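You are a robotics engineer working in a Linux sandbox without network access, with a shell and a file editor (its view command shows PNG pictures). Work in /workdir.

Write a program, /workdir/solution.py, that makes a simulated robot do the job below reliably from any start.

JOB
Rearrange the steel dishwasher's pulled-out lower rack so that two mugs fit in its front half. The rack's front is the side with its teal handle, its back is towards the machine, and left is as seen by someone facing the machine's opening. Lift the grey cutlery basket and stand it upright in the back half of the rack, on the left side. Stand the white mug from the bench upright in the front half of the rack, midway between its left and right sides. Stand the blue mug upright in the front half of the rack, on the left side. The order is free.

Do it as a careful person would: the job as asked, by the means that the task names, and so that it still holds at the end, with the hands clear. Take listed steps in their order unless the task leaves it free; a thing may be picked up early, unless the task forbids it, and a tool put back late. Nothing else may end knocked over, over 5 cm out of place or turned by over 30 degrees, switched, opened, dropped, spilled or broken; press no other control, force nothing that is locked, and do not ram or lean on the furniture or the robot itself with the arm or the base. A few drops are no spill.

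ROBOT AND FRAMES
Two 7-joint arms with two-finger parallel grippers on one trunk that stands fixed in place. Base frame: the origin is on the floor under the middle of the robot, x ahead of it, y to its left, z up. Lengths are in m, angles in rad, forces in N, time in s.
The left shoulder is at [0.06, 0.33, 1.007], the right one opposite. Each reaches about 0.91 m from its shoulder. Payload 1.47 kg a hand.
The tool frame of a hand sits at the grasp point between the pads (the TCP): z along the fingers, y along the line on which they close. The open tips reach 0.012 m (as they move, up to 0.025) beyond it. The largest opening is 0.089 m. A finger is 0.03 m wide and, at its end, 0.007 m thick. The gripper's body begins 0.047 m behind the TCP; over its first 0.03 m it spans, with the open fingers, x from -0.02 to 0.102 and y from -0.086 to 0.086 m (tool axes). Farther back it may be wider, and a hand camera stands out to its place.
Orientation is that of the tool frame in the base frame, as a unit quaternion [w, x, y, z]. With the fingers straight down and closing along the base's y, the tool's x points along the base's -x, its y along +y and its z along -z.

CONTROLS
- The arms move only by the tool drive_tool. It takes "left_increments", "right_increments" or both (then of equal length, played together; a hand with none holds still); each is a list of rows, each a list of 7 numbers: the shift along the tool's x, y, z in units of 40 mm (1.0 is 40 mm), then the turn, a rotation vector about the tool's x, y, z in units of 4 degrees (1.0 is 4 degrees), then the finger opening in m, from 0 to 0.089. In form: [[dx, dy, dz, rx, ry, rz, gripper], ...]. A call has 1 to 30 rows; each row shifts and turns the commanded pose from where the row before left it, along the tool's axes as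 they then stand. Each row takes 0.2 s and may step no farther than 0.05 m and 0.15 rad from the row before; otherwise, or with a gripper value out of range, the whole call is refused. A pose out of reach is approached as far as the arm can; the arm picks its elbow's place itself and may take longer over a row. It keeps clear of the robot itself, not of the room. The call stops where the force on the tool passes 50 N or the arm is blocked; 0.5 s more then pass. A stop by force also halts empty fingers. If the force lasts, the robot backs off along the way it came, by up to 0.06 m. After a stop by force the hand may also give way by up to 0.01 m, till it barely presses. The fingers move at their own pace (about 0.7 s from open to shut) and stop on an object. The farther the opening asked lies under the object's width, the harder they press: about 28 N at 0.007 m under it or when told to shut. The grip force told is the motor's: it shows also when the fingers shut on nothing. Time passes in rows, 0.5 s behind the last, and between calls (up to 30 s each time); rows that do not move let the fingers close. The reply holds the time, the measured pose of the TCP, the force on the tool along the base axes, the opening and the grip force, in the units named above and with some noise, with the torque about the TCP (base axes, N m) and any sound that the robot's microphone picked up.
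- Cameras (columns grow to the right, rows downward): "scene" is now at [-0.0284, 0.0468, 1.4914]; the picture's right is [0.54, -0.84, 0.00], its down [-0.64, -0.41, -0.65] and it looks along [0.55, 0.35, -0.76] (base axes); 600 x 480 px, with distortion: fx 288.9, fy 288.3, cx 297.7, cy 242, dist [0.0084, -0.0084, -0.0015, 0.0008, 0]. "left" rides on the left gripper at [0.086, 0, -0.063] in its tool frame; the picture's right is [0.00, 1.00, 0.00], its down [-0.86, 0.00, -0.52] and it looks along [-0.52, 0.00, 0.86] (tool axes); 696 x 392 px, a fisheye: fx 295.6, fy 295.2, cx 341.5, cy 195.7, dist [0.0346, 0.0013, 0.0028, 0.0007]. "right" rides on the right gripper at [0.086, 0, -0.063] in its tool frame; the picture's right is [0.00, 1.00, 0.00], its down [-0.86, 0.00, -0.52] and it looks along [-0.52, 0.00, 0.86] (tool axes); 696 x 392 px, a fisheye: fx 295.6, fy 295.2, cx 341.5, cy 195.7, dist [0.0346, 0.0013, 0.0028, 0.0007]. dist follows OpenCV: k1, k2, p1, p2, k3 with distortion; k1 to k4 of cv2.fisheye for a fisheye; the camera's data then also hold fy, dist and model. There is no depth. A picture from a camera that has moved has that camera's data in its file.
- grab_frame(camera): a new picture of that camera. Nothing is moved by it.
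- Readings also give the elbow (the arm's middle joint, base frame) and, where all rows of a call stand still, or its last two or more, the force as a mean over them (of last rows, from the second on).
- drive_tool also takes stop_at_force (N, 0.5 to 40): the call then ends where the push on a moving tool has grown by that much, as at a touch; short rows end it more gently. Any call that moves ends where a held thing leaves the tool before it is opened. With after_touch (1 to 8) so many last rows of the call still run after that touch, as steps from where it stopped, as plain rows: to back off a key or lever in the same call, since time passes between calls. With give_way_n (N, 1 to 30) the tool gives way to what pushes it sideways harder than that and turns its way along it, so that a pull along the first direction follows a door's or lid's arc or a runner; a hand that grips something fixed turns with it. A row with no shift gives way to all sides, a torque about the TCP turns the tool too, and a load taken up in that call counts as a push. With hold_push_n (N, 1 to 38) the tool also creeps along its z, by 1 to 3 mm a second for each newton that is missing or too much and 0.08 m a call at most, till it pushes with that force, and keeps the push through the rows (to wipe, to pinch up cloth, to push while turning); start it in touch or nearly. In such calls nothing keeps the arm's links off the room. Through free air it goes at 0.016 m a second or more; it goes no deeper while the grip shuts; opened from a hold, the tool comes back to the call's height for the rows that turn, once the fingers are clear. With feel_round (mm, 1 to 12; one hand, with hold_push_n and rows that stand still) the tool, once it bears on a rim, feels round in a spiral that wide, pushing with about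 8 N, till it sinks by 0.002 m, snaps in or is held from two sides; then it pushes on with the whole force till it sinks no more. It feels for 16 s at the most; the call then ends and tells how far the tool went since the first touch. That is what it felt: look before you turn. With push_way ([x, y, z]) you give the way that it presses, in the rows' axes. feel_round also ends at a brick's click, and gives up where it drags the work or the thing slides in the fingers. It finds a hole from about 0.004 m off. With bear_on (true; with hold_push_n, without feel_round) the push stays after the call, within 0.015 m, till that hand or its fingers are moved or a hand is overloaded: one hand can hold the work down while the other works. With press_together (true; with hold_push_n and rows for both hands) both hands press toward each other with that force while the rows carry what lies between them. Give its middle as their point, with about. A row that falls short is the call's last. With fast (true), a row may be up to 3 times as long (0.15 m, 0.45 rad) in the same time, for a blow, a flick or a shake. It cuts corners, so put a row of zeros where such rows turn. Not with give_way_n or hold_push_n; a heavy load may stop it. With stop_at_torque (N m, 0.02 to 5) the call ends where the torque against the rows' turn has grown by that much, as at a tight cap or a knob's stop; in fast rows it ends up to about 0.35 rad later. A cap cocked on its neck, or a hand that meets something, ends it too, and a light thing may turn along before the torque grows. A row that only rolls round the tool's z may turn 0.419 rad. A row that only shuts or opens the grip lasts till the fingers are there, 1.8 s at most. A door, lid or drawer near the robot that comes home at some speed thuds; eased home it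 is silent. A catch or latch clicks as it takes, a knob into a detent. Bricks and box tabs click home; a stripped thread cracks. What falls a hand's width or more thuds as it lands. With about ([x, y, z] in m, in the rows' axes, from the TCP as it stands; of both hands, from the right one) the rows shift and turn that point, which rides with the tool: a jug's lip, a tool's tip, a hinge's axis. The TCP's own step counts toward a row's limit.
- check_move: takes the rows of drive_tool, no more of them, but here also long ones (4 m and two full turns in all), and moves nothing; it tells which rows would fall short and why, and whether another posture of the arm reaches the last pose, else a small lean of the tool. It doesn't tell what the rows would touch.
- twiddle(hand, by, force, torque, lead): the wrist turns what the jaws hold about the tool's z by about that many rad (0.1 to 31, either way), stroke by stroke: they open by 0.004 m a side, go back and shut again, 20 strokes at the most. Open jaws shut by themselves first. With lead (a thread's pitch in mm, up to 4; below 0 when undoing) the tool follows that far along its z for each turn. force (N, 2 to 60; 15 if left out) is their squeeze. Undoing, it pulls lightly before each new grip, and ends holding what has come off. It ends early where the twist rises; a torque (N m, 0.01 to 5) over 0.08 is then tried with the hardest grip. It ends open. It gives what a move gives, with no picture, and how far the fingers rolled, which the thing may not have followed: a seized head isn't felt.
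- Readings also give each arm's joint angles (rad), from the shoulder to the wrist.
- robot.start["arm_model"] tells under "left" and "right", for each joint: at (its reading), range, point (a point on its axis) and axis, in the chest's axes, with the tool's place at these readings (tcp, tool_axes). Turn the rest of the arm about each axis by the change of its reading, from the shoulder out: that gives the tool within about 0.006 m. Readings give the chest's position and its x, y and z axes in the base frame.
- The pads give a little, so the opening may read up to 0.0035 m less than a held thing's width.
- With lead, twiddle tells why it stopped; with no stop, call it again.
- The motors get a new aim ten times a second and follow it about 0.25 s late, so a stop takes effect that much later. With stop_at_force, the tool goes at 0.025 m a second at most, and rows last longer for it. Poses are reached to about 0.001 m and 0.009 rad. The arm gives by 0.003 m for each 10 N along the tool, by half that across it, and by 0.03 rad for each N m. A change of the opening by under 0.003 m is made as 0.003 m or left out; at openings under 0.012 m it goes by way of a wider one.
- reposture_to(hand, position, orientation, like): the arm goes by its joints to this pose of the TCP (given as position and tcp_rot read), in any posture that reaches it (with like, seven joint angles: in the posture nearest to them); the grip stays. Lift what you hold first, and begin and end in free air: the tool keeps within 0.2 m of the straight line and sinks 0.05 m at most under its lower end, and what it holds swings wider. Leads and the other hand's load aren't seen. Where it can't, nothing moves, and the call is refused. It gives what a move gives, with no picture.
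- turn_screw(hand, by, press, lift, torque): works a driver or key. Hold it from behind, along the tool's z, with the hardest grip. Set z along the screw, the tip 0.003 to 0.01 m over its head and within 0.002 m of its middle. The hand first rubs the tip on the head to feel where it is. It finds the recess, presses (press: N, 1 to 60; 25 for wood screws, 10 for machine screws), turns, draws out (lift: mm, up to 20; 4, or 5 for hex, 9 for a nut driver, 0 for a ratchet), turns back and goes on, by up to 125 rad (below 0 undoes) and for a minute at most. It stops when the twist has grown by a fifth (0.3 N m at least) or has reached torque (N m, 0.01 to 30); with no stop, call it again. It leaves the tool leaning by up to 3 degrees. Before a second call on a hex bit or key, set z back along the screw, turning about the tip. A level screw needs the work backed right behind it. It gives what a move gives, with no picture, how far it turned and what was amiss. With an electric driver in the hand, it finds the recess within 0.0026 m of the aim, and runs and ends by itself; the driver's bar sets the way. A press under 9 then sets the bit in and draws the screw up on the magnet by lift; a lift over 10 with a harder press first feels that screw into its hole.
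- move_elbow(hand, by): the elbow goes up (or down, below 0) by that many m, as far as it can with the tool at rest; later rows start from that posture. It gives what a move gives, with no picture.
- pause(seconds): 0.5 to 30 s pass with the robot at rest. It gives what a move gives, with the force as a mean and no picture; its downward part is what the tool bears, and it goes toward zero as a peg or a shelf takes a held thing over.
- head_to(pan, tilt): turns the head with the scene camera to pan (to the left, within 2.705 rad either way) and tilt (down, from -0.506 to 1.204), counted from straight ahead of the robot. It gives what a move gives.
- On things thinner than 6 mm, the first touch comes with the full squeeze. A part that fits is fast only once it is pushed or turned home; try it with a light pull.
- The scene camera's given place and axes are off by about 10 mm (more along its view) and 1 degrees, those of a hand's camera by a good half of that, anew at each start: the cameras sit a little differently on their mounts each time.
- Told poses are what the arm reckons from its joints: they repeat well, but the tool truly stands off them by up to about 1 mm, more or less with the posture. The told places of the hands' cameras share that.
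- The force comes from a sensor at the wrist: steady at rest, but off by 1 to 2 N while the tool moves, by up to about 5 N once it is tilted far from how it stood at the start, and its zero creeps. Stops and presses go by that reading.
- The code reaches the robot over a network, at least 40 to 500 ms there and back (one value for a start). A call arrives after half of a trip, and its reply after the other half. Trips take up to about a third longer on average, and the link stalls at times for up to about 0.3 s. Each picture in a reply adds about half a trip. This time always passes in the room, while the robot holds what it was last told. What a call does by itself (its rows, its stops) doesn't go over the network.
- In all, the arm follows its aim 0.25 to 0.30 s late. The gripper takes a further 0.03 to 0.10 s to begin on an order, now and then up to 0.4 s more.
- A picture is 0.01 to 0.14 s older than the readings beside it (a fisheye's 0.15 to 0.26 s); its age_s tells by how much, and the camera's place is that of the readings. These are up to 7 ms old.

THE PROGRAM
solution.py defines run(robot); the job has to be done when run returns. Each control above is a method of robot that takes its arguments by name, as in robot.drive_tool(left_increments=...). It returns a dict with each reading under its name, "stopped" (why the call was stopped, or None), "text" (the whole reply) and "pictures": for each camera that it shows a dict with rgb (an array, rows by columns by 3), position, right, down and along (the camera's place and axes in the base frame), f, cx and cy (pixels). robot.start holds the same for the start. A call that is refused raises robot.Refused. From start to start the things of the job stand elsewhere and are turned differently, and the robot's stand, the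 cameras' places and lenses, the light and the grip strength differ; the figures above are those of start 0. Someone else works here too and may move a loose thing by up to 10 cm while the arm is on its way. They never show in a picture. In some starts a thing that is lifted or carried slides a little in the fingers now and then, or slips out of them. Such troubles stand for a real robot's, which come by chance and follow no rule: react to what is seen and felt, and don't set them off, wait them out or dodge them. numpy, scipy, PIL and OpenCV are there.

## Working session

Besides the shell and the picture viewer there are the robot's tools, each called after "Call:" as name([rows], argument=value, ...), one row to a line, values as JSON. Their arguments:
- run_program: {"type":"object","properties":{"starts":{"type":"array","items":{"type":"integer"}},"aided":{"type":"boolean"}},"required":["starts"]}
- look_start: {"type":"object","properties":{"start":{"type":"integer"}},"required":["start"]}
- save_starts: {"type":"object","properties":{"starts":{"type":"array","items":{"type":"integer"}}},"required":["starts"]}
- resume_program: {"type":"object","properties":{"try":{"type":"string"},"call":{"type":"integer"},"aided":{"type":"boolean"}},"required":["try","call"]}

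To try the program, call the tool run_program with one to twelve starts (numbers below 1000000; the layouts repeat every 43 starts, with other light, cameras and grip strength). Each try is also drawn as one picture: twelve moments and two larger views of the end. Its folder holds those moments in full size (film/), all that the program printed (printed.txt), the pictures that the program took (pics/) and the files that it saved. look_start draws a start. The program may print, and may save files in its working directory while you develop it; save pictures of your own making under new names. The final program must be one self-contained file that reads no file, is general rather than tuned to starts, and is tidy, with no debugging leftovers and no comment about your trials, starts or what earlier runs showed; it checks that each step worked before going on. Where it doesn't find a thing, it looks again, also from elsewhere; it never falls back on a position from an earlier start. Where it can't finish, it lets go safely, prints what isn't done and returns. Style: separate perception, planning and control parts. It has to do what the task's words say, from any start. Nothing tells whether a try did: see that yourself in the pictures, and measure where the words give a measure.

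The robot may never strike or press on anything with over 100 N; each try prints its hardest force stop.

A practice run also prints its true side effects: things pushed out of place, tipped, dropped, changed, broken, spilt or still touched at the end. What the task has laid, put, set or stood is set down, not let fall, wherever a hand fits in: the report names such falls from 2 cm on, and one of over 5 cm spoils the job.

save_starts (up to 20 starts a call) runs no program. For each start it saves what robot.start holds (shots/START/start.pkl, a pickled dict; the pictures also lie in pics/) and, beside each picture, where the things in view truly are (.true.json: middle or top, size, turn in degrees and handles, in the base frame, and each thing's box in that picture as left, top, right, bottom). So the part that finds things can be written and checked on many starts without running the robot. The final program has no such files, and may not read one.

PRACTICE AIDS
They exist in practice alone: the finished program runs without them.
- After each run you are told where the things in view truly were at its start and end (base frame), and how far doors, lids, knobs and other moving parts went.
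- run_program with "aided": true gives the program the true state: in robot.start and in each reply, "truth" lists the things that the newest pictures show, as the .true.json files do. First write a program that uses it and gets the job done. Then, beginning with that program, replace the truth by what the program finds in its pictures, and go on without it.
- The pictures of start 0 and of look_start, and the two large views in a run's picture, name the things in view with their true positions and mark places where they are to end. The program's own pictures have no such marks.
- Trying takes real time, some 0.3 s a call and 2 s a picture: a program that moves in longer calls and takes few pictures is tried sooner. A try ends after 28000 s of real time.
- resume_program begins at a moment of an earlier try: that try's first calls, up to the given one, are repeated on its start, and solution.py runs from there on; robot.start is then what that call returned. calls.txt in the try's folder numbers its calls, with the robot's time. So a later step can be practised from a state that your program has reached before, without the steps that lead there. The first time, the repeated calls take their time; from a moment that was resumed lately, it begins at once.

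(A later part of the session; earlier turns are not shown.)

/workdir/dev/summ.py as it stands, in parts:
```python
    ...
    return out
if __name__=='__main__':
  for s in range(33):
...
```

```bash
cd /workdir && cat > dev/mont.py <<'E'
import sys,cv2,numpy as np
def mont(files,cols,out,scale=1.0,labels=None):
    ims=[cv2.imread(f) if isinstance(f,str) else f for f in files]
    ims=[cv2.resize(i,None,fx=scale,fy=scale,interpolation=cv2.INTER_AREA if scale<1 else cv2.INTER_CUBIC) for i in ims]
    h=max(i.shape[0] for i in ims); w=max(i.shape[1] for i in ims)
    rows=(len(ims)+cols-1)//cols
    M=np.zeros((rows*h,cols*w,3),np.uint8)
    for k,i in enumerate(ims):
        i=i.copy()
        if labels: cv2.putText(i,str(labels[k]),(5,18),0,0.6,(0,255,255),2)
        M[k//cols*h:k//cols*h+i.shape[0],k%cols*w:k%cols*w+i.shape[1]]=i
    cv2.imwrite(out,M)
if __name__=='__main__':
    out=sys.argv[1]; cols=int(sys.argv[2]); sc=float(sys.argv[3]); fs=sys.argv[4:]
    mont(fs,cols,out,sc,labels=[f.split('/')[-3]+'/'+f.split('/')[-1][:-4] if f.count('/')>=2 else f for f in fs])
E
mkdir -p v; python3 dev/mont.py v/a.png 3 1 shots/{0,1,2,3,4,5,6,7,8}/pics/000_scene.png; python3 dev/mont.py v/b.png 3 1 shots/{0,1,2,3,4,5,6,7,8,10,17,19}/pics/000_left.png;  python3 dev/mont.py v/c.png 3 1 shots/{0,1,2,3,4,5,6,7,8,10,17,19}/pics/000_right.png
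```

```text
(no output)
```

View /workdir/v/a.png

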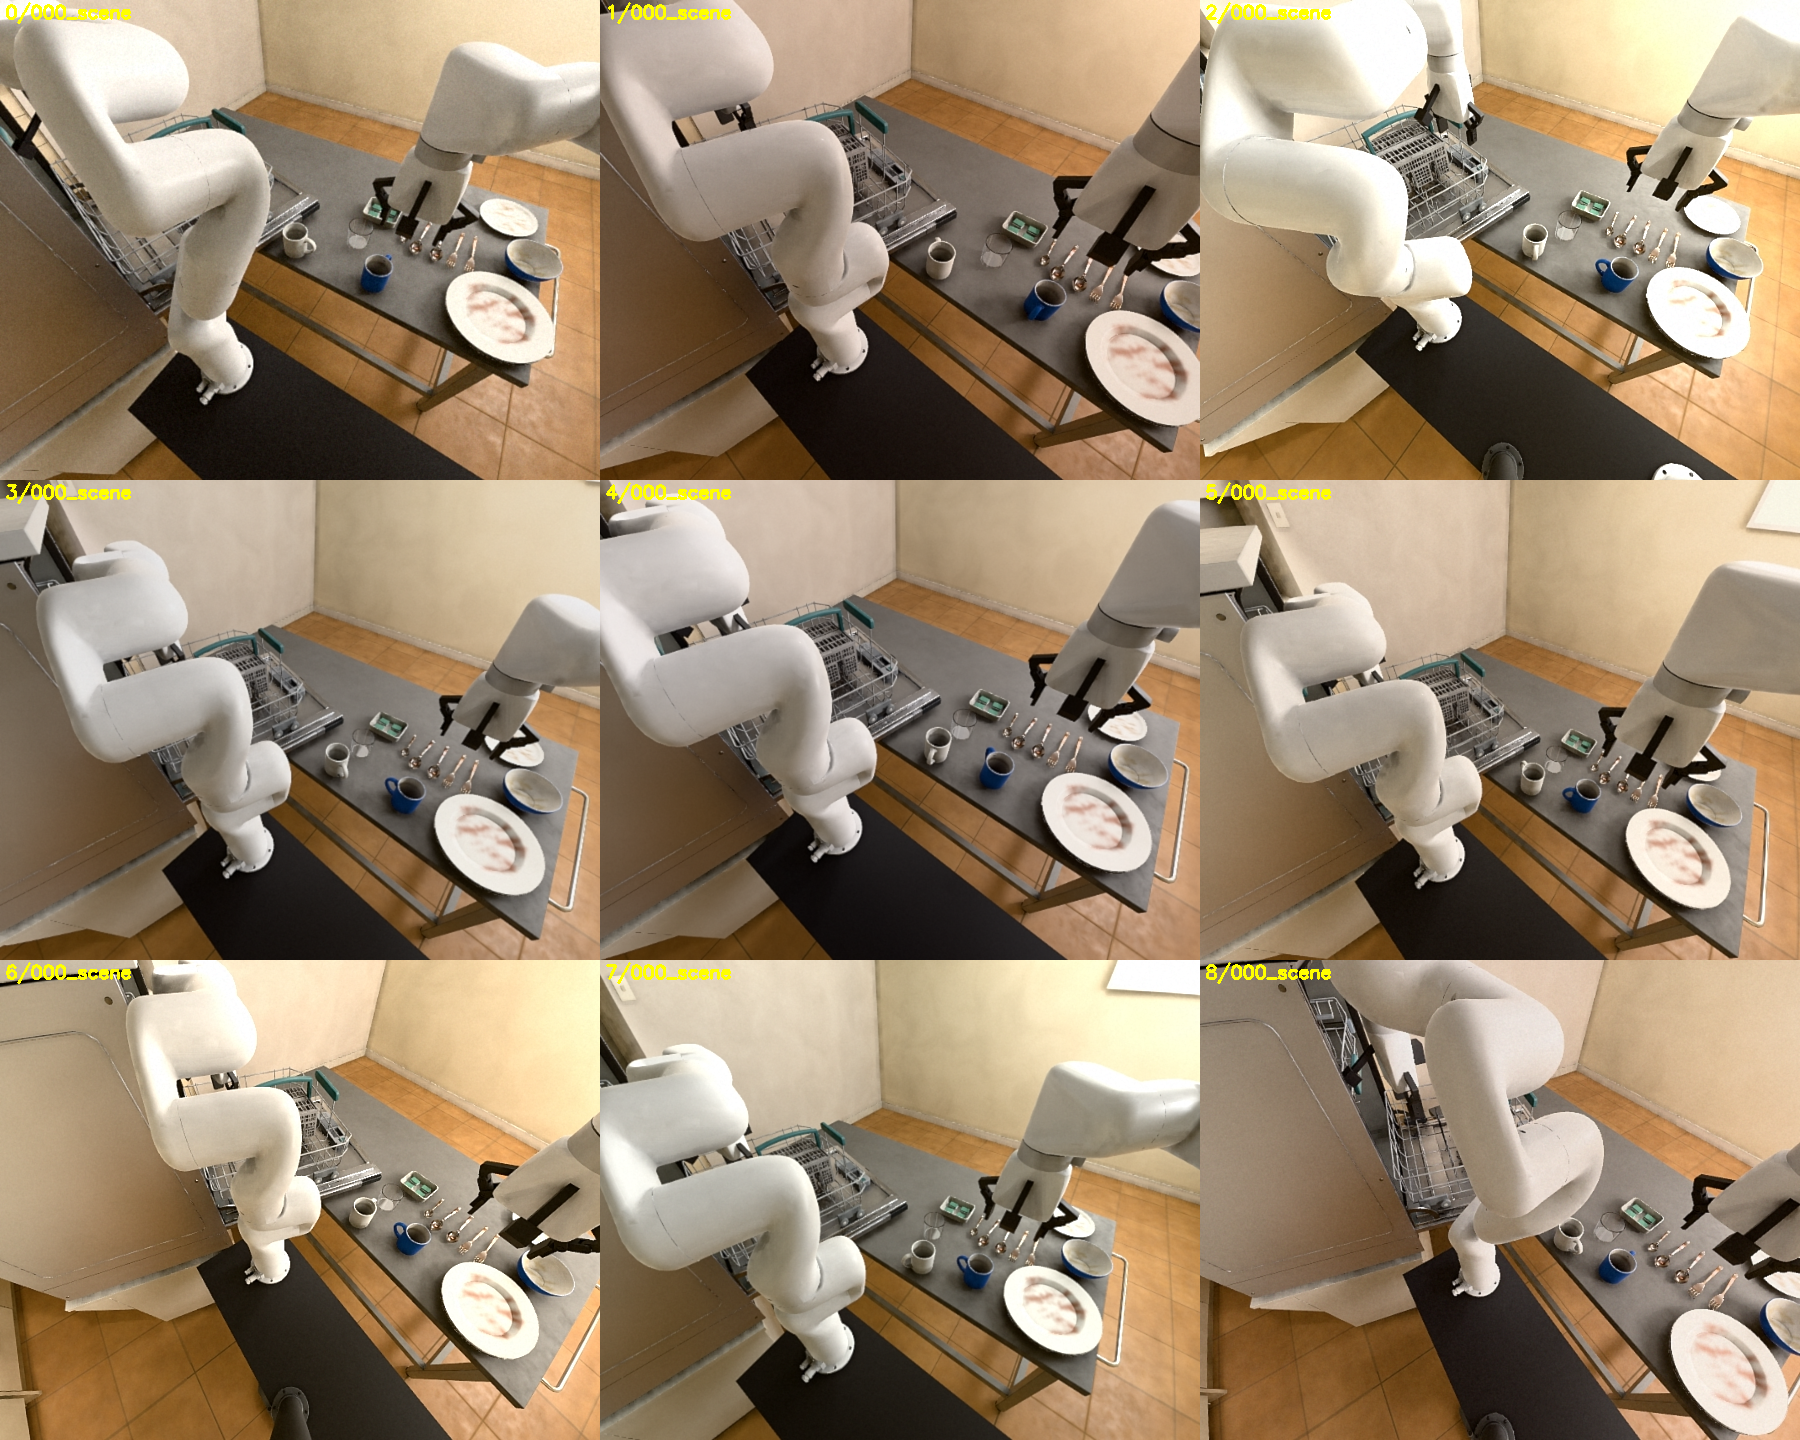

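View /workdir/v/b.png

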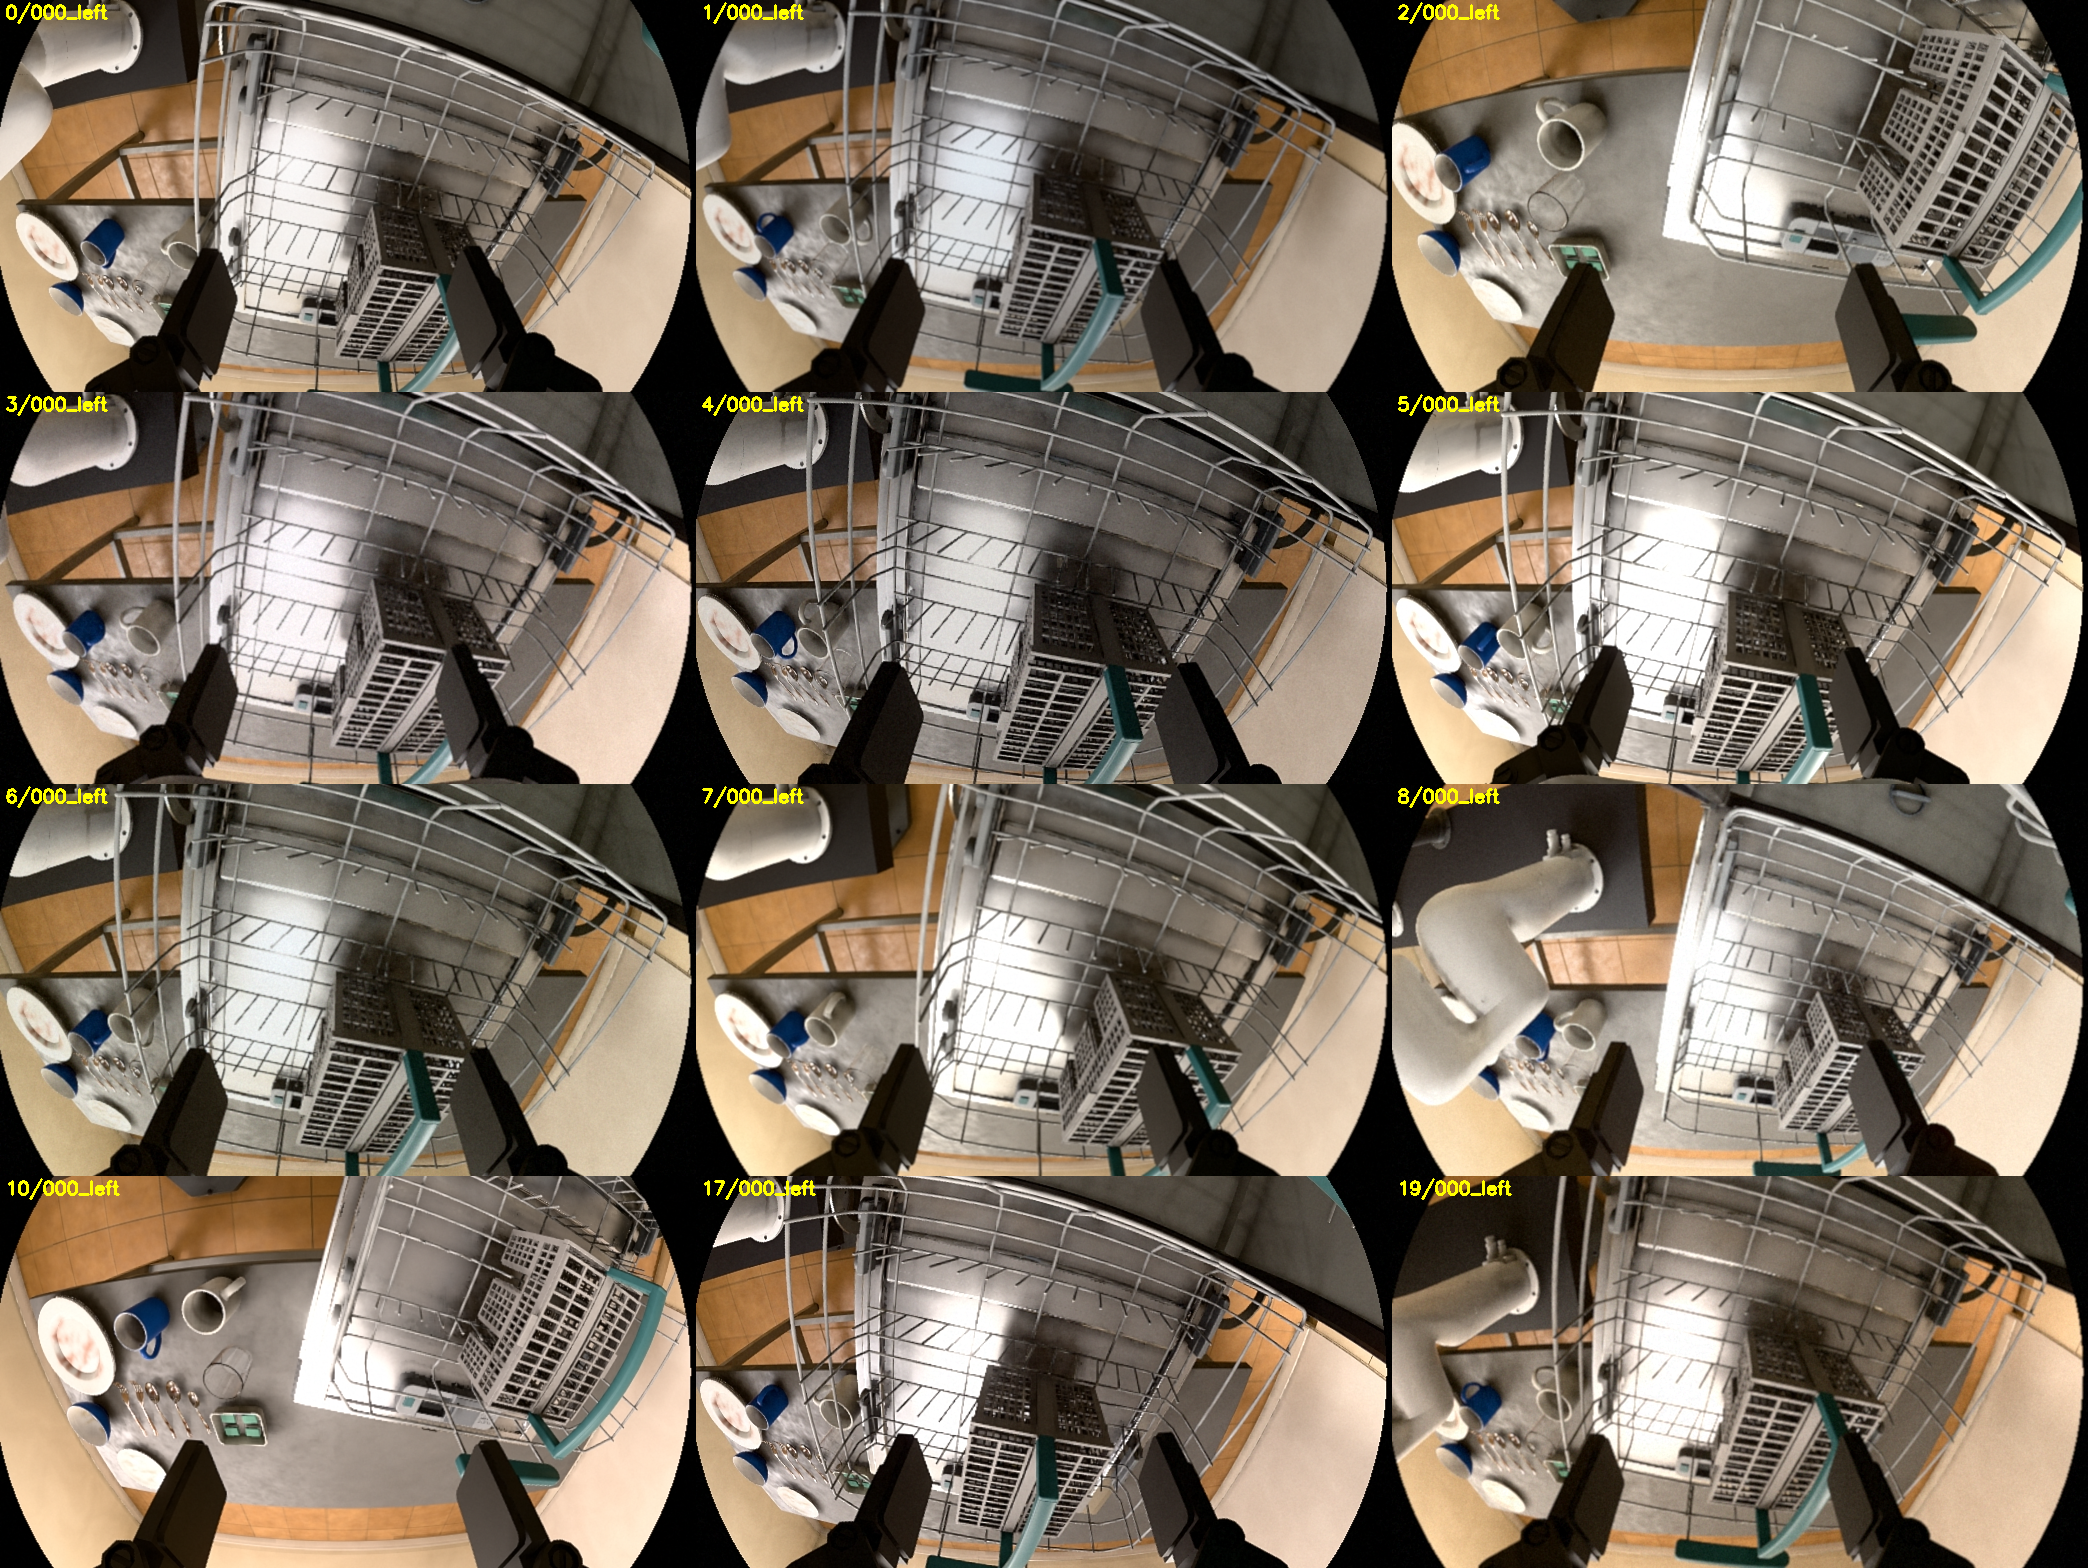

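View /workdir/v/c.png

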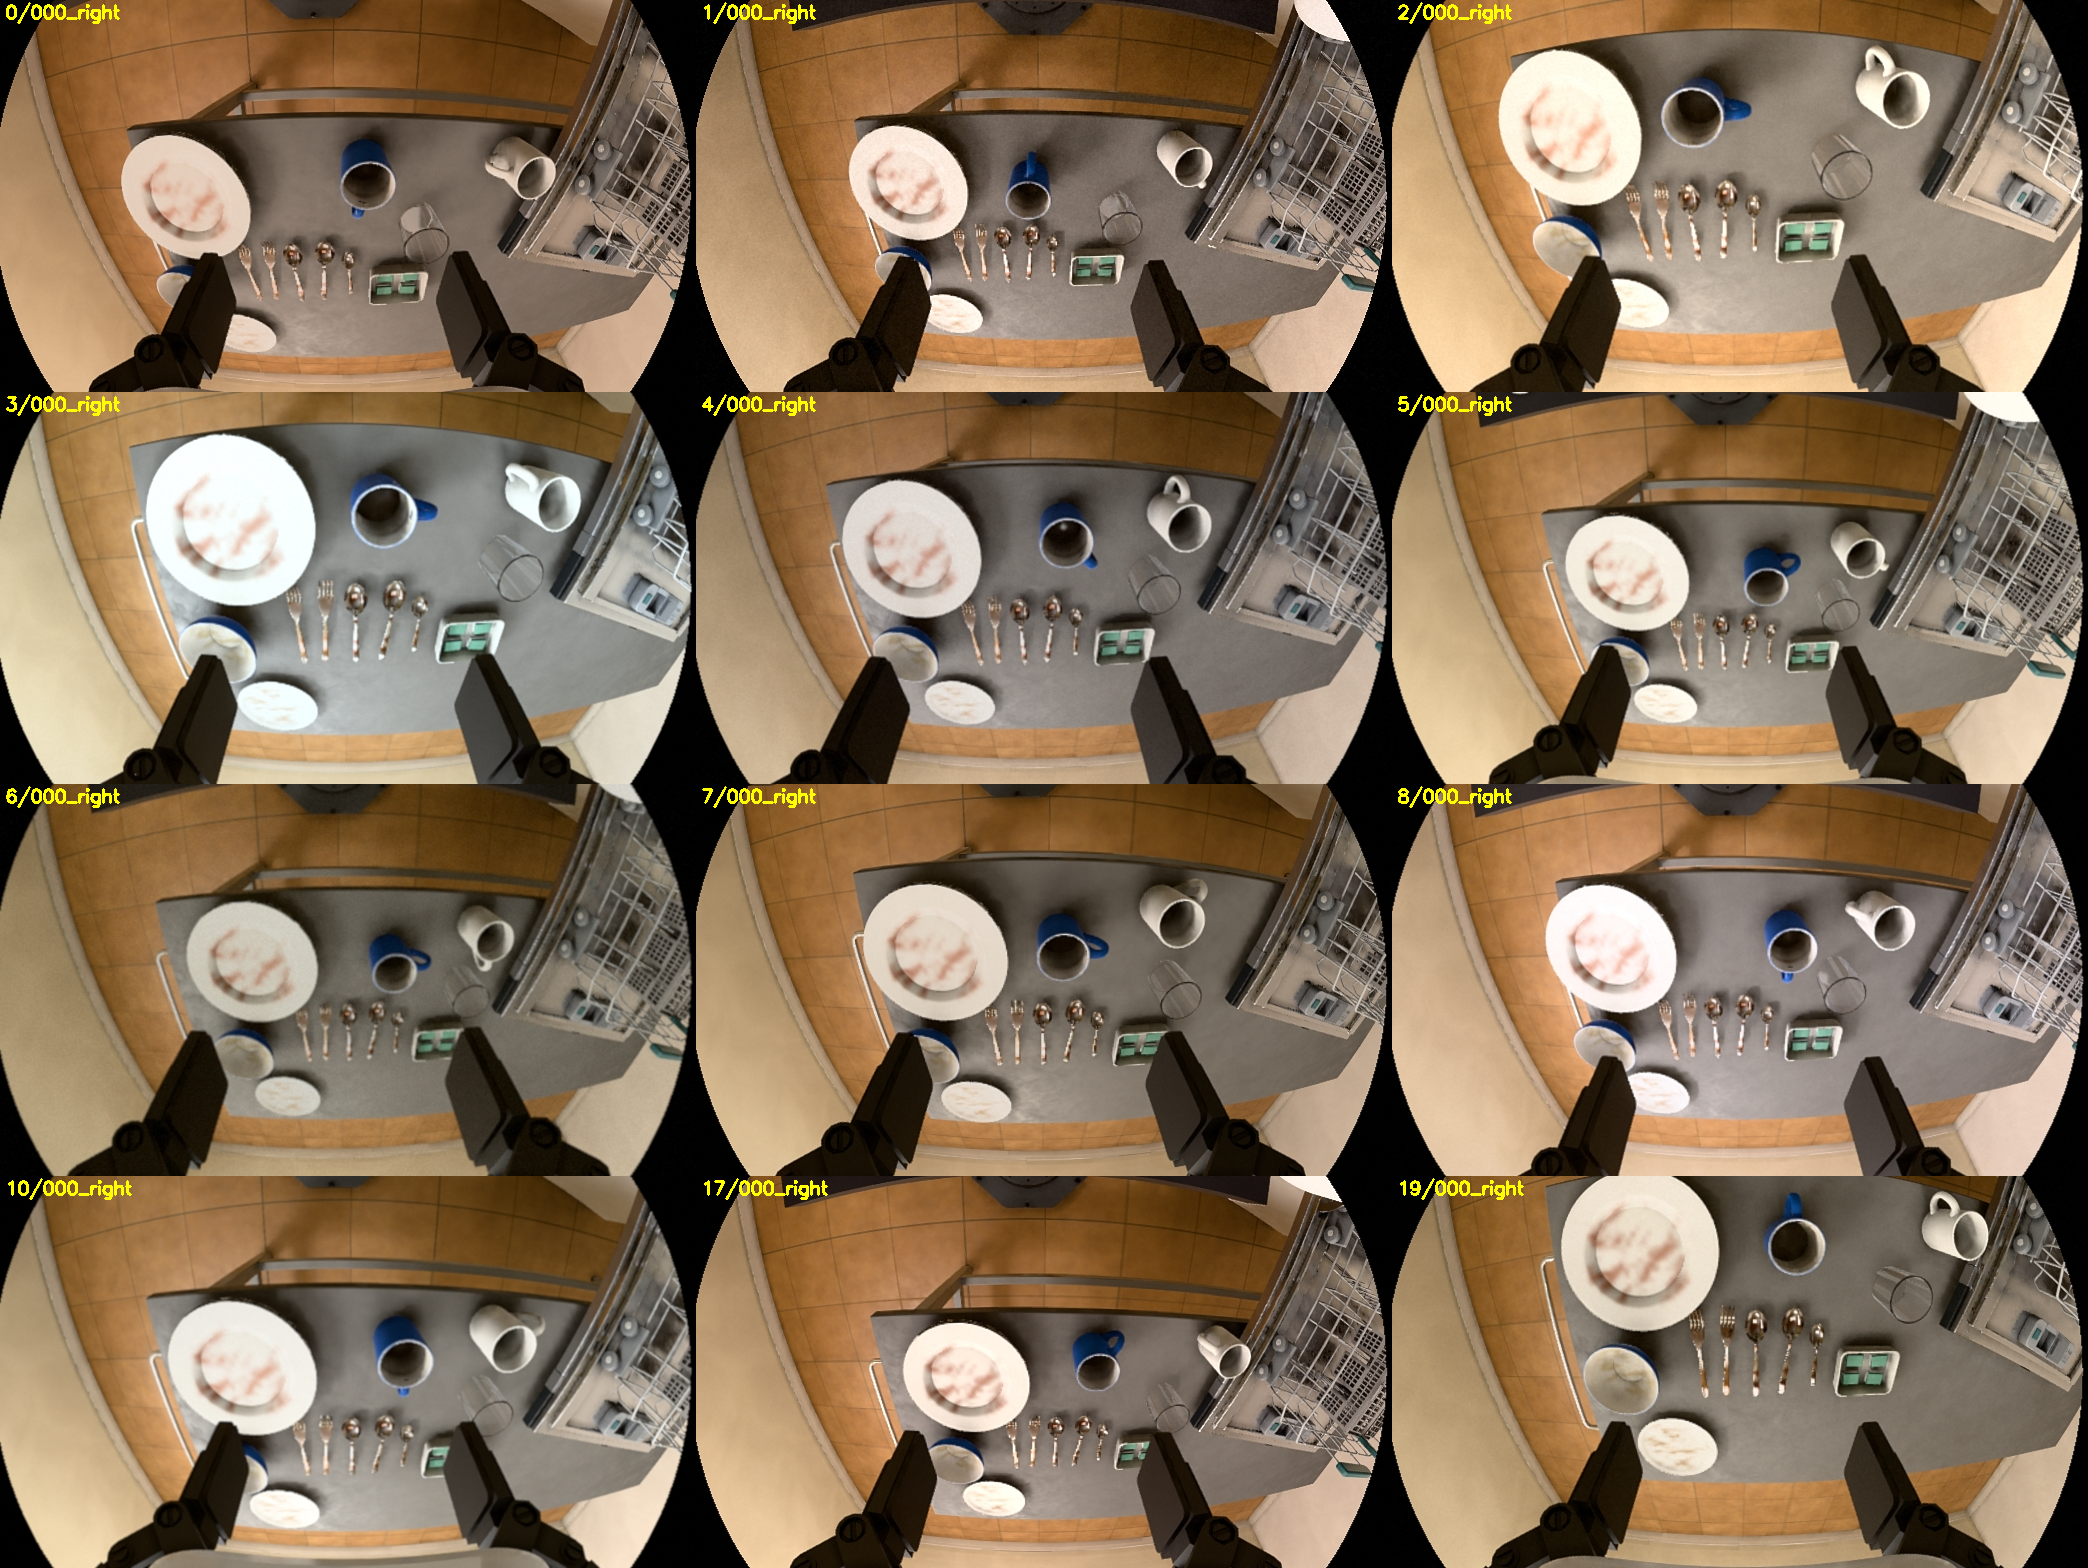

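```bash
cd /workdir && cat > dev/base.py <<'E'
import numpy as np, cv2, pickle
from scipy.spatial.transform import Rotation as Rot

def quat_to_mat(q):
    return Rot.from_quat([q[1], q[2], q[3], q[0]]).as_matrix()
def mat_to_quat(R):
    x,y,z,w = Rot.from_matrix(R).as_quat(); return [w,x,y,z]
def down(yaw, lean=0.0):
    """tool x points along heading yaw; lean>0 tips the fingers toward +x (camera looks more straight down)"""
    c,s=np.cos(yaw),np.sin(yaw)
    R=np.array([[c,s,0],[s,-c,0],[0,0,-1.0]])
    return R@Rot.from_rotvec([0,lean,0]).as_matrix()
class Arm:
    def __init__(s, robot, side):
        s.robot=robot; s.side=side; s.last=robot.start; s.grip=0.089
    @property
    def pos(s): return np.array(s.last[s.side+'_position'])
    @property
    def rot(s): return quat_to_mat(s.last[s.side+'_tcp_rot'])
    def rows(s,way,step=0.035,turn=0.12):
        p,R=s.pos,s.rot; rows=[]
        for (p1,R1) in way:
            p1=np.array(p1,float)
            rv=Rot.from_matrix(R.T@R1).as_rotvec()
            n=max(1,int(np.ceil(max(np.linalg.norm(p1-p)/step,np.linalg.norm(rv)/turn))))
            d=(p1-p)/n; dR=Rot.from_rotvec(rv/n).as_matrix()
            for i in range(n):
                rows.append([*(R.T@d/0.04),*(rv/n/np.radians(4)),s.grip]); R=R@dR
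            p=p1
        return [[float(x) for x in r] for r in rows]
    def drive(s,rows,**k):
        for i in range(0,len(rows),30):
            s.last=s.robot.drive_tool(**{s.side+'_increments':rows[i:i+30]},**k)
            if s.last['stopped']: print('STOP',s.last['stopped']); break
        return s.last
    def go(s,p,R,step=0.035,**k):
        r=s.drive(s.rows([(p,R)],step),**k)
        print(s.side,'t',r['time_s'],'err',np.round(s.pos-p,4),np.round(np.degrees(Rot.from_matrix(s.rot.T@R).magnitude()),2),'q',r[s.side+'_joint angles'],'elb',r[s.side+'_elbow'],'F',r[s.side+'_ft_force'],list(r.get('pictures',{})))
        return r
def rack_truth(truth):
    r=[t for t in truth if t['name']=='steel dishwasher lower rack'][0]
    a=np.radians(-15); u=np.array([np.cos(a),np.sin(a),0]); v=np.array([u[1],-u[0],0])
    c=np.array([*r['centre'][:2],0])-0.05*u
    return c,u,v,a
E
cat > dev/e1.py <<'E'
def run(robot):
    print(type(robot.start['truth']), str(robot.start['truth'])[:300])
    L=Arm(robot,'left'); Rr=Arm(robot,'right')
    c,u,v,a=rack_truth(robot.start['truth'])
    W=lambda U,V,Z:c+U*u+V*v+[0,0,Z]
    r=Rr.go([0.35,-0.25,1.15],Rr.rot); print(r['text'])
    L.last=r
    out=[]
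    def snap():
        g=robot.grab_frame(camera='left'); out.append(g['pictures']['left']); return g
    L.go(L.pos*[1,1,0]+[0,0,1.2],L.rot)
    L.go(W(0.12,0.16,1.25),down(a+np.pi,0.3)); g=snap(); print(g['text'])
    L.go(W(0.2,0.1,1.3),down(a+np.pi,0.54)); snap()
    L.go(W(0.2,0.16,1.12),down(a+np.pi,0.54)); snap()
    L.go(W(0.05,0.16,1.12),down(a+np.pi,0.54)); snap()
    L.go(W(0.15,0.3,1.15),down(a+np.pi/2*3,0.0)); snap()
    L.go(W(0.0,0.3,1.15),down(a+np.pi/2*3,0.0)); snap()
    L.go(W(0.15,0.35,1.05),down(a+np.pi/2*3,-0.4)); snap()
    L.go(W(0.15,0.3,1.2),down(a+np.pi/2*3,0.0))
    L.go(W(0.1,0.1,1.25),down(a+np.pi*2,0.0)); snap()
    L.go(W(0.2,0.1,1.25),down(a+np.pi*2,-0.5)); snap()
    L.go(W(0.0,0.15,1.15),down(a+np.pi*2,0.0)); snap()
    r=robot.head_to(pan=1.3,tilt=0.5)
    L.last=r
    L.go([0.45,0.3,1.15],down(a+np.pi*1.5,0.0)); snap()
    g=robot.grab_frame(camera='scene'); out.append(g['pictures']['scene'])
    pickle.dump(out,open('e1.pkl','wb'))
E
cat dev/base.py dev/e1.py > solution.py
```

```text
(no output)
```

Call:
run_program(starts=[0], aided=true)

```text
start 0: the program ran to its end; ended at 31 s after 27 calls; force stops 0; side effects: none; picture: runs/004_start0/film.png
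truly, at the start (base frame, m): cutlery basket middle [0.464, 0.804, 0.946], turned 75.0 degrees; lower rack back left spot top [0.223, 0.678, 0.837], turned 75.0 degrees; mug middle [0.481, 0.379, 0.757], turned -89.0 degrees; lower rack front middle spot top [0.456, 0.777, 0.837], turned 75.0 degrees; mug middle [0.514, 0.119, 0.757], turned -11.0 degrees; lower rack front left spot top [0.417, 0.627, 0.837], turned 75.0 degrees; left basket lid middle [0.451, 0.757, 0.965], turned to -0.0 degrees (shut 0.0, open 86.0); steel dishwasher upper rack middle [-0.105, 0.876, 1.185], slid to 0.0 (shut 0.0, open 0.44); steel dishwasher lower rack middle [0.407, 0.79, 0.88], slid to 0.525 (shut 0.0, open 0.525); right basket lid middle [0.476, 0.851, 0.965], turned to -0.0 degrees (shut 0.0, open 86.0); steel dishwasher salt cap middle [-0.017, 0.727, 0.778], turned 90.0 degrees; steel dishwasher door middle [0.434, 0.783, 0.764], turned to 90.0 degrees (shut 0.0, open 90.0)
truly, at the end (base frame, m): cutlery basket middle [0.464, 0.804, 0.946], turned 75.0 degrees; lower rack back left spot top [0.223, 0.678, 0.837], turned 75.0 degrees; mug middle [0.481, 0.379, 0.757], turned -89.0 degrees; mug middle [0.514, 0.119, 0.757], turned -11.0 degrees; lower rack front left spot top [0.417, 0.627, 0.837], turned 75.0 degrees; left basket lid middle [0.451, 0.757, 0.965], turned to -0.0 degrees (shut 0.0, open 86.0); right basket lid middle [0.476, 0.851, 0.965], turned to -0.0 degrees (shut 0.0, open 86.0); steel dishwasher lower rack middle [0.407, 0.79, 0.88], slid to 0.525 (shut 0.0, open 0.525)
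truly, parts that move: left basket lid turns from 0 (shut) to 86 (open) degrees: -0 at the start, -0 to -0 on the way, -0 at the end; steel dishwasher upper rack slides from 0 (shut) to 440 (open) mm: 0 at the start, 0 to 0 on the way, 0 at the end; steel dishwasher lower rack slides from 0 (shut) to 525 (open) mm: 525 at the start, 525 to 525 on the way, 525 at the end; right basket lid turns from 0 (shut) to 86 (open) degrees: -0 at the start, -0 to -0 on the way, -0 at the end; steel dishwasher door turns from 0 (shut) to 90 (open) degrees: 90 at the start, 90 to 90 on the way, 90 at the end; steel dishwasher cover release key slides from 0 (shut) to 2 (open) mm: -0 at the start, -0 to -0 on the way, -0 at the end; steel dishwasher tablet cover slides from 0 (shut) to 66 (open) mm: 66 at the start, 66 to 66 on the way, 66 at the end
t angles: [0.604, -0.571, -0.215, 2.019, -0.113, 1.682, -2.733]
right_elbow: [-0.0288, -0.4049, 1.281]
right joints allow a turn about the tool's z of: [6.283, -1.745]
chest position: [-0.0001, 0.0001, 1.0071]
chest axes: [[1.0, 0.0, 0.0], [0.0, 1.0, 0.0], [0.0, 0.0, 1.0]]
head pan, tilt: [0.567, 0.864]
STOP stopped in row 3 (left hand): the arm was blocked (forearm on something outside); the commanded pose is now the measured one
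left t 3.7 err [ 0.0069 -0.0048 -0.0543] 1.4 q [-2.276, -0.358, 0.815, 1.745, 0.258, 1.665, 1.653] elb [0.134, 0.302, 1.2939] F [-0.2, 0.0, -0.1] []
STOP stopped in row 1 (left hand): the arm was blocked (forearm on something outside); the commanded pose is now the measured one
left t 5.0 err [-0.2313  0.0829 -0.1044] 21.48 q [-1.937, -0.283, 0.592, 1.758, 0.161, 1.641, 1.749] elb [0.102, 0.3029, 1.301] F [0.1, -0.1, 0.0] []
taken
left t 7.3 err [-0.1431  0.0209 -0.0678] 15.08 q [-0.878, 0.62, 0.805, 0.393, -0.841, 2.423, 2.26] elb [0.2169, 0.4591, 1.224] F [0.4, -0.3, 0.7] []
left t 9.9 err [-0.0021 -0.001  -0.0017] 0.6 q [-0.48, 0.871, 0.661, 0.361, -0.922, 2.409, 2.403] elb [0.297, 0.4168, 1.1639] F [1.4, -0.4, 0.9] []
left t 12.6 err [0.0001 0.0005 0.    ] 0.55 q [-1.321, 0.197, 0.888, 1.457, -0.515, 1.955, 2.37] elb [0.122, 0.407, 1.2879] F [1.2, 0.1, 1.2] []
left t 19.0 err [-0.0018  0.0004 -0.0009] 0.21 q [0.579, 1.312, -2.463, 1.642, 1.101, 2.395, 3.058] elb [0.3059, 0.2081, 1.121] F [-0.2, 0.3, -0.1] []
left t 21.5 err [0.0018 0.0001 0.0004] 0.16 q [0.578, 1.279, -2.552, 1.92, 0.775, 2.278, 2.642] elb [0.3011, 0.2081, 1.1328] F [-0.1, 0.1, 0.0] []
left t 23.6 err [-0.0009 -0.0004  0.0001] 0.31 q [0.714, 2.019, -2.71, 2.217, 1.283, 2.327, 3.06] elb [0.29, 0.16, 0.923] F [-0.3, 1.8, 1.3] []
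left t 25.5 err [0.0007 0.0004 0.0002] 0.23 q [0.398, 1.244, -2.583, 1.408, 1.21, 2.574, 3.058] elb [0.313, 0.2538, 1.1429] F [0.0, 0.2, -0.1] []
left t 26.3 err [-0.0026 -0.1985 -0.0485] 86.45 q [0.246, 1.299, -2.695, 1.372, 1.337, 2.7, 3.063] elb [0.327, 0.2861, 1.1311] F [-0.4, 0.2, -0.1] []
left t 27.3 err [-0.0993 -0.1731 -0.0483] 90.11 q [0.246, 1.299, -2.695, 1.372, 1.337, 2.702, 3.063] elb [0.3272, 0.2859, 1.1321] F [-0.3, -0.1, 0.1] []
left t 28.2 err [ 0.1063 -0.1758  0.0517] 86.45 q [0.246, 1.299, -2.693, 1.374, 1.335, 2.7, 3.06] elb [0.3267, 0.287, 1.132] F [-0.2, 0.1, 0.0] []
left t 30.8 err [-0.0233  0.1797  0.0506] 3.58 q [0.251, 1.302, -2.695, 1.379, 1.333, 2.702, 3.061] elb [0.327, 0.2851, 1.1299] F [0.0, -0.1, 0.2] []
```

View /workdir/runs/004_start0/film.png

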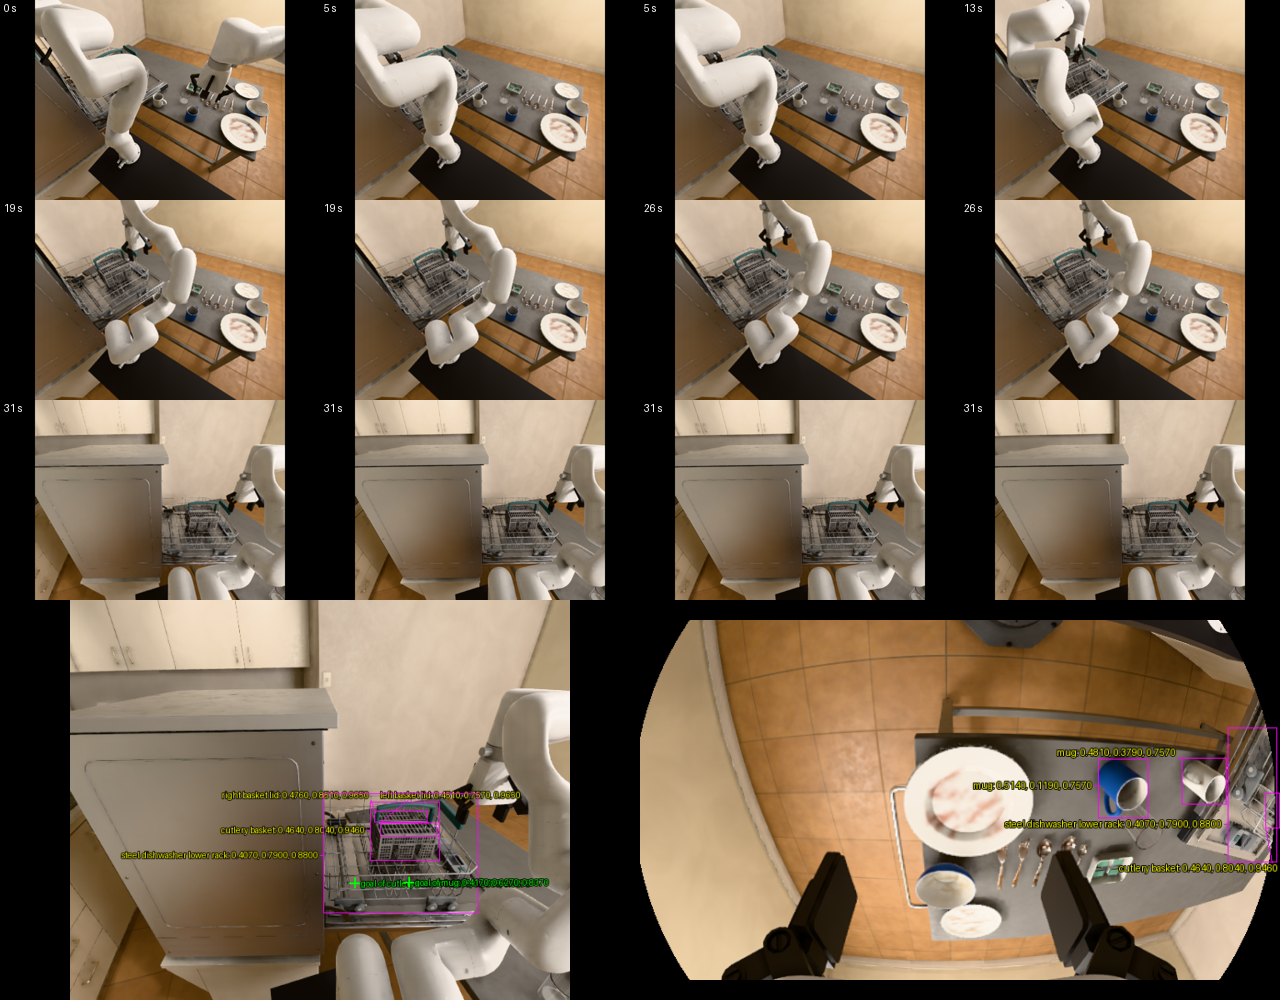

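```bash
cd /workdir && ls -R runs/004_start0 | head -70; head -c 2500 runs/004_start0/printed.txt; cat runs/004_start0/calls.txt | cut -c1-200 | head
```

```text
runs/004_start0:
calls.txt
e1.pkl
film
film.png
pics
printed.txt
solution.py

runs/004_start0/film:
00_0s.png
01_5s.png
02_5s.png
03_13s.png
04_19s.png
05_19s.png
06_26s.png
07_26s.png
08_31s.png
09_31s.png
10_31s.png
11_31s.png

runs/004_start0/pics:
000_left.json
000_left.png
000_right.json
000_right.png
000_scene.json
000_scene.png
004_left.json
004_left.png
007_left.json
007_left.png
009_left.json
009_left.png
012_left.json
012_left.png
015_left.json
015_left.png
017_left.json
017_left.png
019_left.json
019_left.png
023_left.json
023_left.png
025_left.json
025_left.png
027_left.json
027_left.png
031_left.json
031_left.png
032_scene.json
032_scene.png
<class 'list'> [{'name': 'cutlery basket', 'centre': [0.464, 0.804, 0.946], 'size': [0.164, 0.227, 0.219], 'yaw': 75.0, 'tilt': 0, 'foot_top_z': [0.837, 1.056], 'handles': [[0.464, 0.804, 1.049]]}, {'name': 'lower rack back left spot', 'top': [0.223, 0.678, 0.837], 'size': [0.184, 0.244], 'yaw': 75.0}, {'name': 'm
right t 2.6 err [-0.001  -0.0002 -0.0004] 0.23 q [0.604, -0.571, -0.215, 2.019, -0.113, 1.682, -2.733] elb [-0.0288, -0.4049, 1.281] F [0.0, -0.5, -0.4] []
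time_s: 2.6
left_position: [0.1861, 0.7102, 1.1265]
left_tcp_rot: [0.0, 0.0, 1.0, 0.0]
left_ft_force: [-0.2, -0.2, 0.2]
left_moment: [0.02, -0.02, -0.01]
left_gripper_width: 0.0888
left_grasp_force: 0.1
left_joint angles: [-2.285, -0.393, 0.806, 1.829, 0.281, 1.592, 1.63]
left_elbow: [0.1399, 0.295, 1.2923]
right_position: [0.349, -0.2502, 1.1496]
right_tcp_rot: [0.0, 0.0, 1.0, 0.002]
right_ft_force: [0.0, -0.5, -0.4]
right_moment: [0.07, 0.02, 0.01]
right_gripper_width: 0.0888
right_grasp_force: 0.1
right_joint angles: [0.604, -0.571, -0.215, 2.019, -0.113, 1.682, -2.733]
right_elbow: [-0.0288, -0.4049, 1.281]
right joints allow a turn about the tool's z of: [6.283, -1.745]
chest position: [-0.0001, 0.0001, 1.0071]
chest axes: [[1.0, 0.0, 0.0], [0.0, 1.0, 0.0], [0.0, 0.0, 1.0]]
head pan, tilt: [0.567, 0.864]
STOP stopped in row 3 (left hand): the arm was blocked (forearm on something outside); the commanded pose is now the measured one
left t 3.7 err [ 0.0069 -0.0048 -0.0543] 1.4 q [-2.276, -0.358, 0.815, 1.745, 0.258, 1.665, 1.653] elb [0.134, 0.302, 1.2939] F [-0.2, 0.0, -0.1] []
STOP stopped in row 1 (left hand): the arm was blocked (forearm on something outside); the commanded pose is now the measured one
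left t 5.0 err [-0.2313  0.0829 -0.1044] 21.48 q [-1.937, -0.283, 0.592, 1.758, 0.161, 1.641, 1.749] elb [0.102, 0.3029, 1.301] F [0.1, -0.1, 0.0] []
taken
left t 7.3 err [-0.1431  0.0209 -0.0678] 15.08 q [-0.878, 0.62, 0.805, 0.393, -0.841, 2.423, 2.26] elb [0.2169, 0.4591, 1.224] F [0.4, -0.3, 0.7] []
left t 9.9 err [-0.0021 -0.001  -0.0017] 0.6 q [-0.48, 0.871, 0.661, 0.361, -0.922, 2.409, 2.403] elb [0.297, 0.4168, 1.1639] F [1.4, -0.4, 0.9] []
left t 12.6 err [0.0001 0.0005 0.    ] 0.55 q [-1.321, 0.197, 0.888, 1.457, -0.515, 1.955, 2.37] elb [0.122, 0.407, 1.2879] F [1.2, 0.1, 1.2] []
left t 19.0 err [-0.0018  0.0004 -0.0009] 0.21 q [0.579, 1.312, -2.463, 1.642, 1.101, 2.395, 3.058] elb [0.3059, 0.2081, 1.121] F [-0.2, 0.3, -0.1] []
left t 21.5 err [0.0018 0.0001 0.0004] 0.16 q [0.1 2.6 s drive_tool
2 3.7 s drive_tool
3 5.0 s drive_tool
4 5.0 s grab_frame
5 7.3 s drive_tool
6 7.4 s grab_frame
7 9.9 s drive_tool
8 9.9 s grab_frame
9 12.6 s drive_tool
10 12.7 s grab_frame
```

```bash
cd /workdir && python3 dev/mont.py v/a.png 2 1.4 runs/004_start0/pics/{007,009,012,015,017,019}_left.png; python3 dev/mont.py v/b.png 1 2.2 runs/004_start0/pics/032_scene.png; cat runs/004_start0/pics/032_scene.json
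```

```text
{"position": [-0.0742, 0.1004, 1.5265], "right": [0.9639, -0.2664, 0.0], "down": [-0.1278, -0.4622, -0.8775], "along": [0.2338, 0.8458, -0.4796], "f": 288.9, "cx": 297.7, "cy": 242.0, "fy": 288.3, "dist": [0.0084, -0.0084, -0.0015, 0.0008, 0], "model": "radial", "age_s": 0.027}
```

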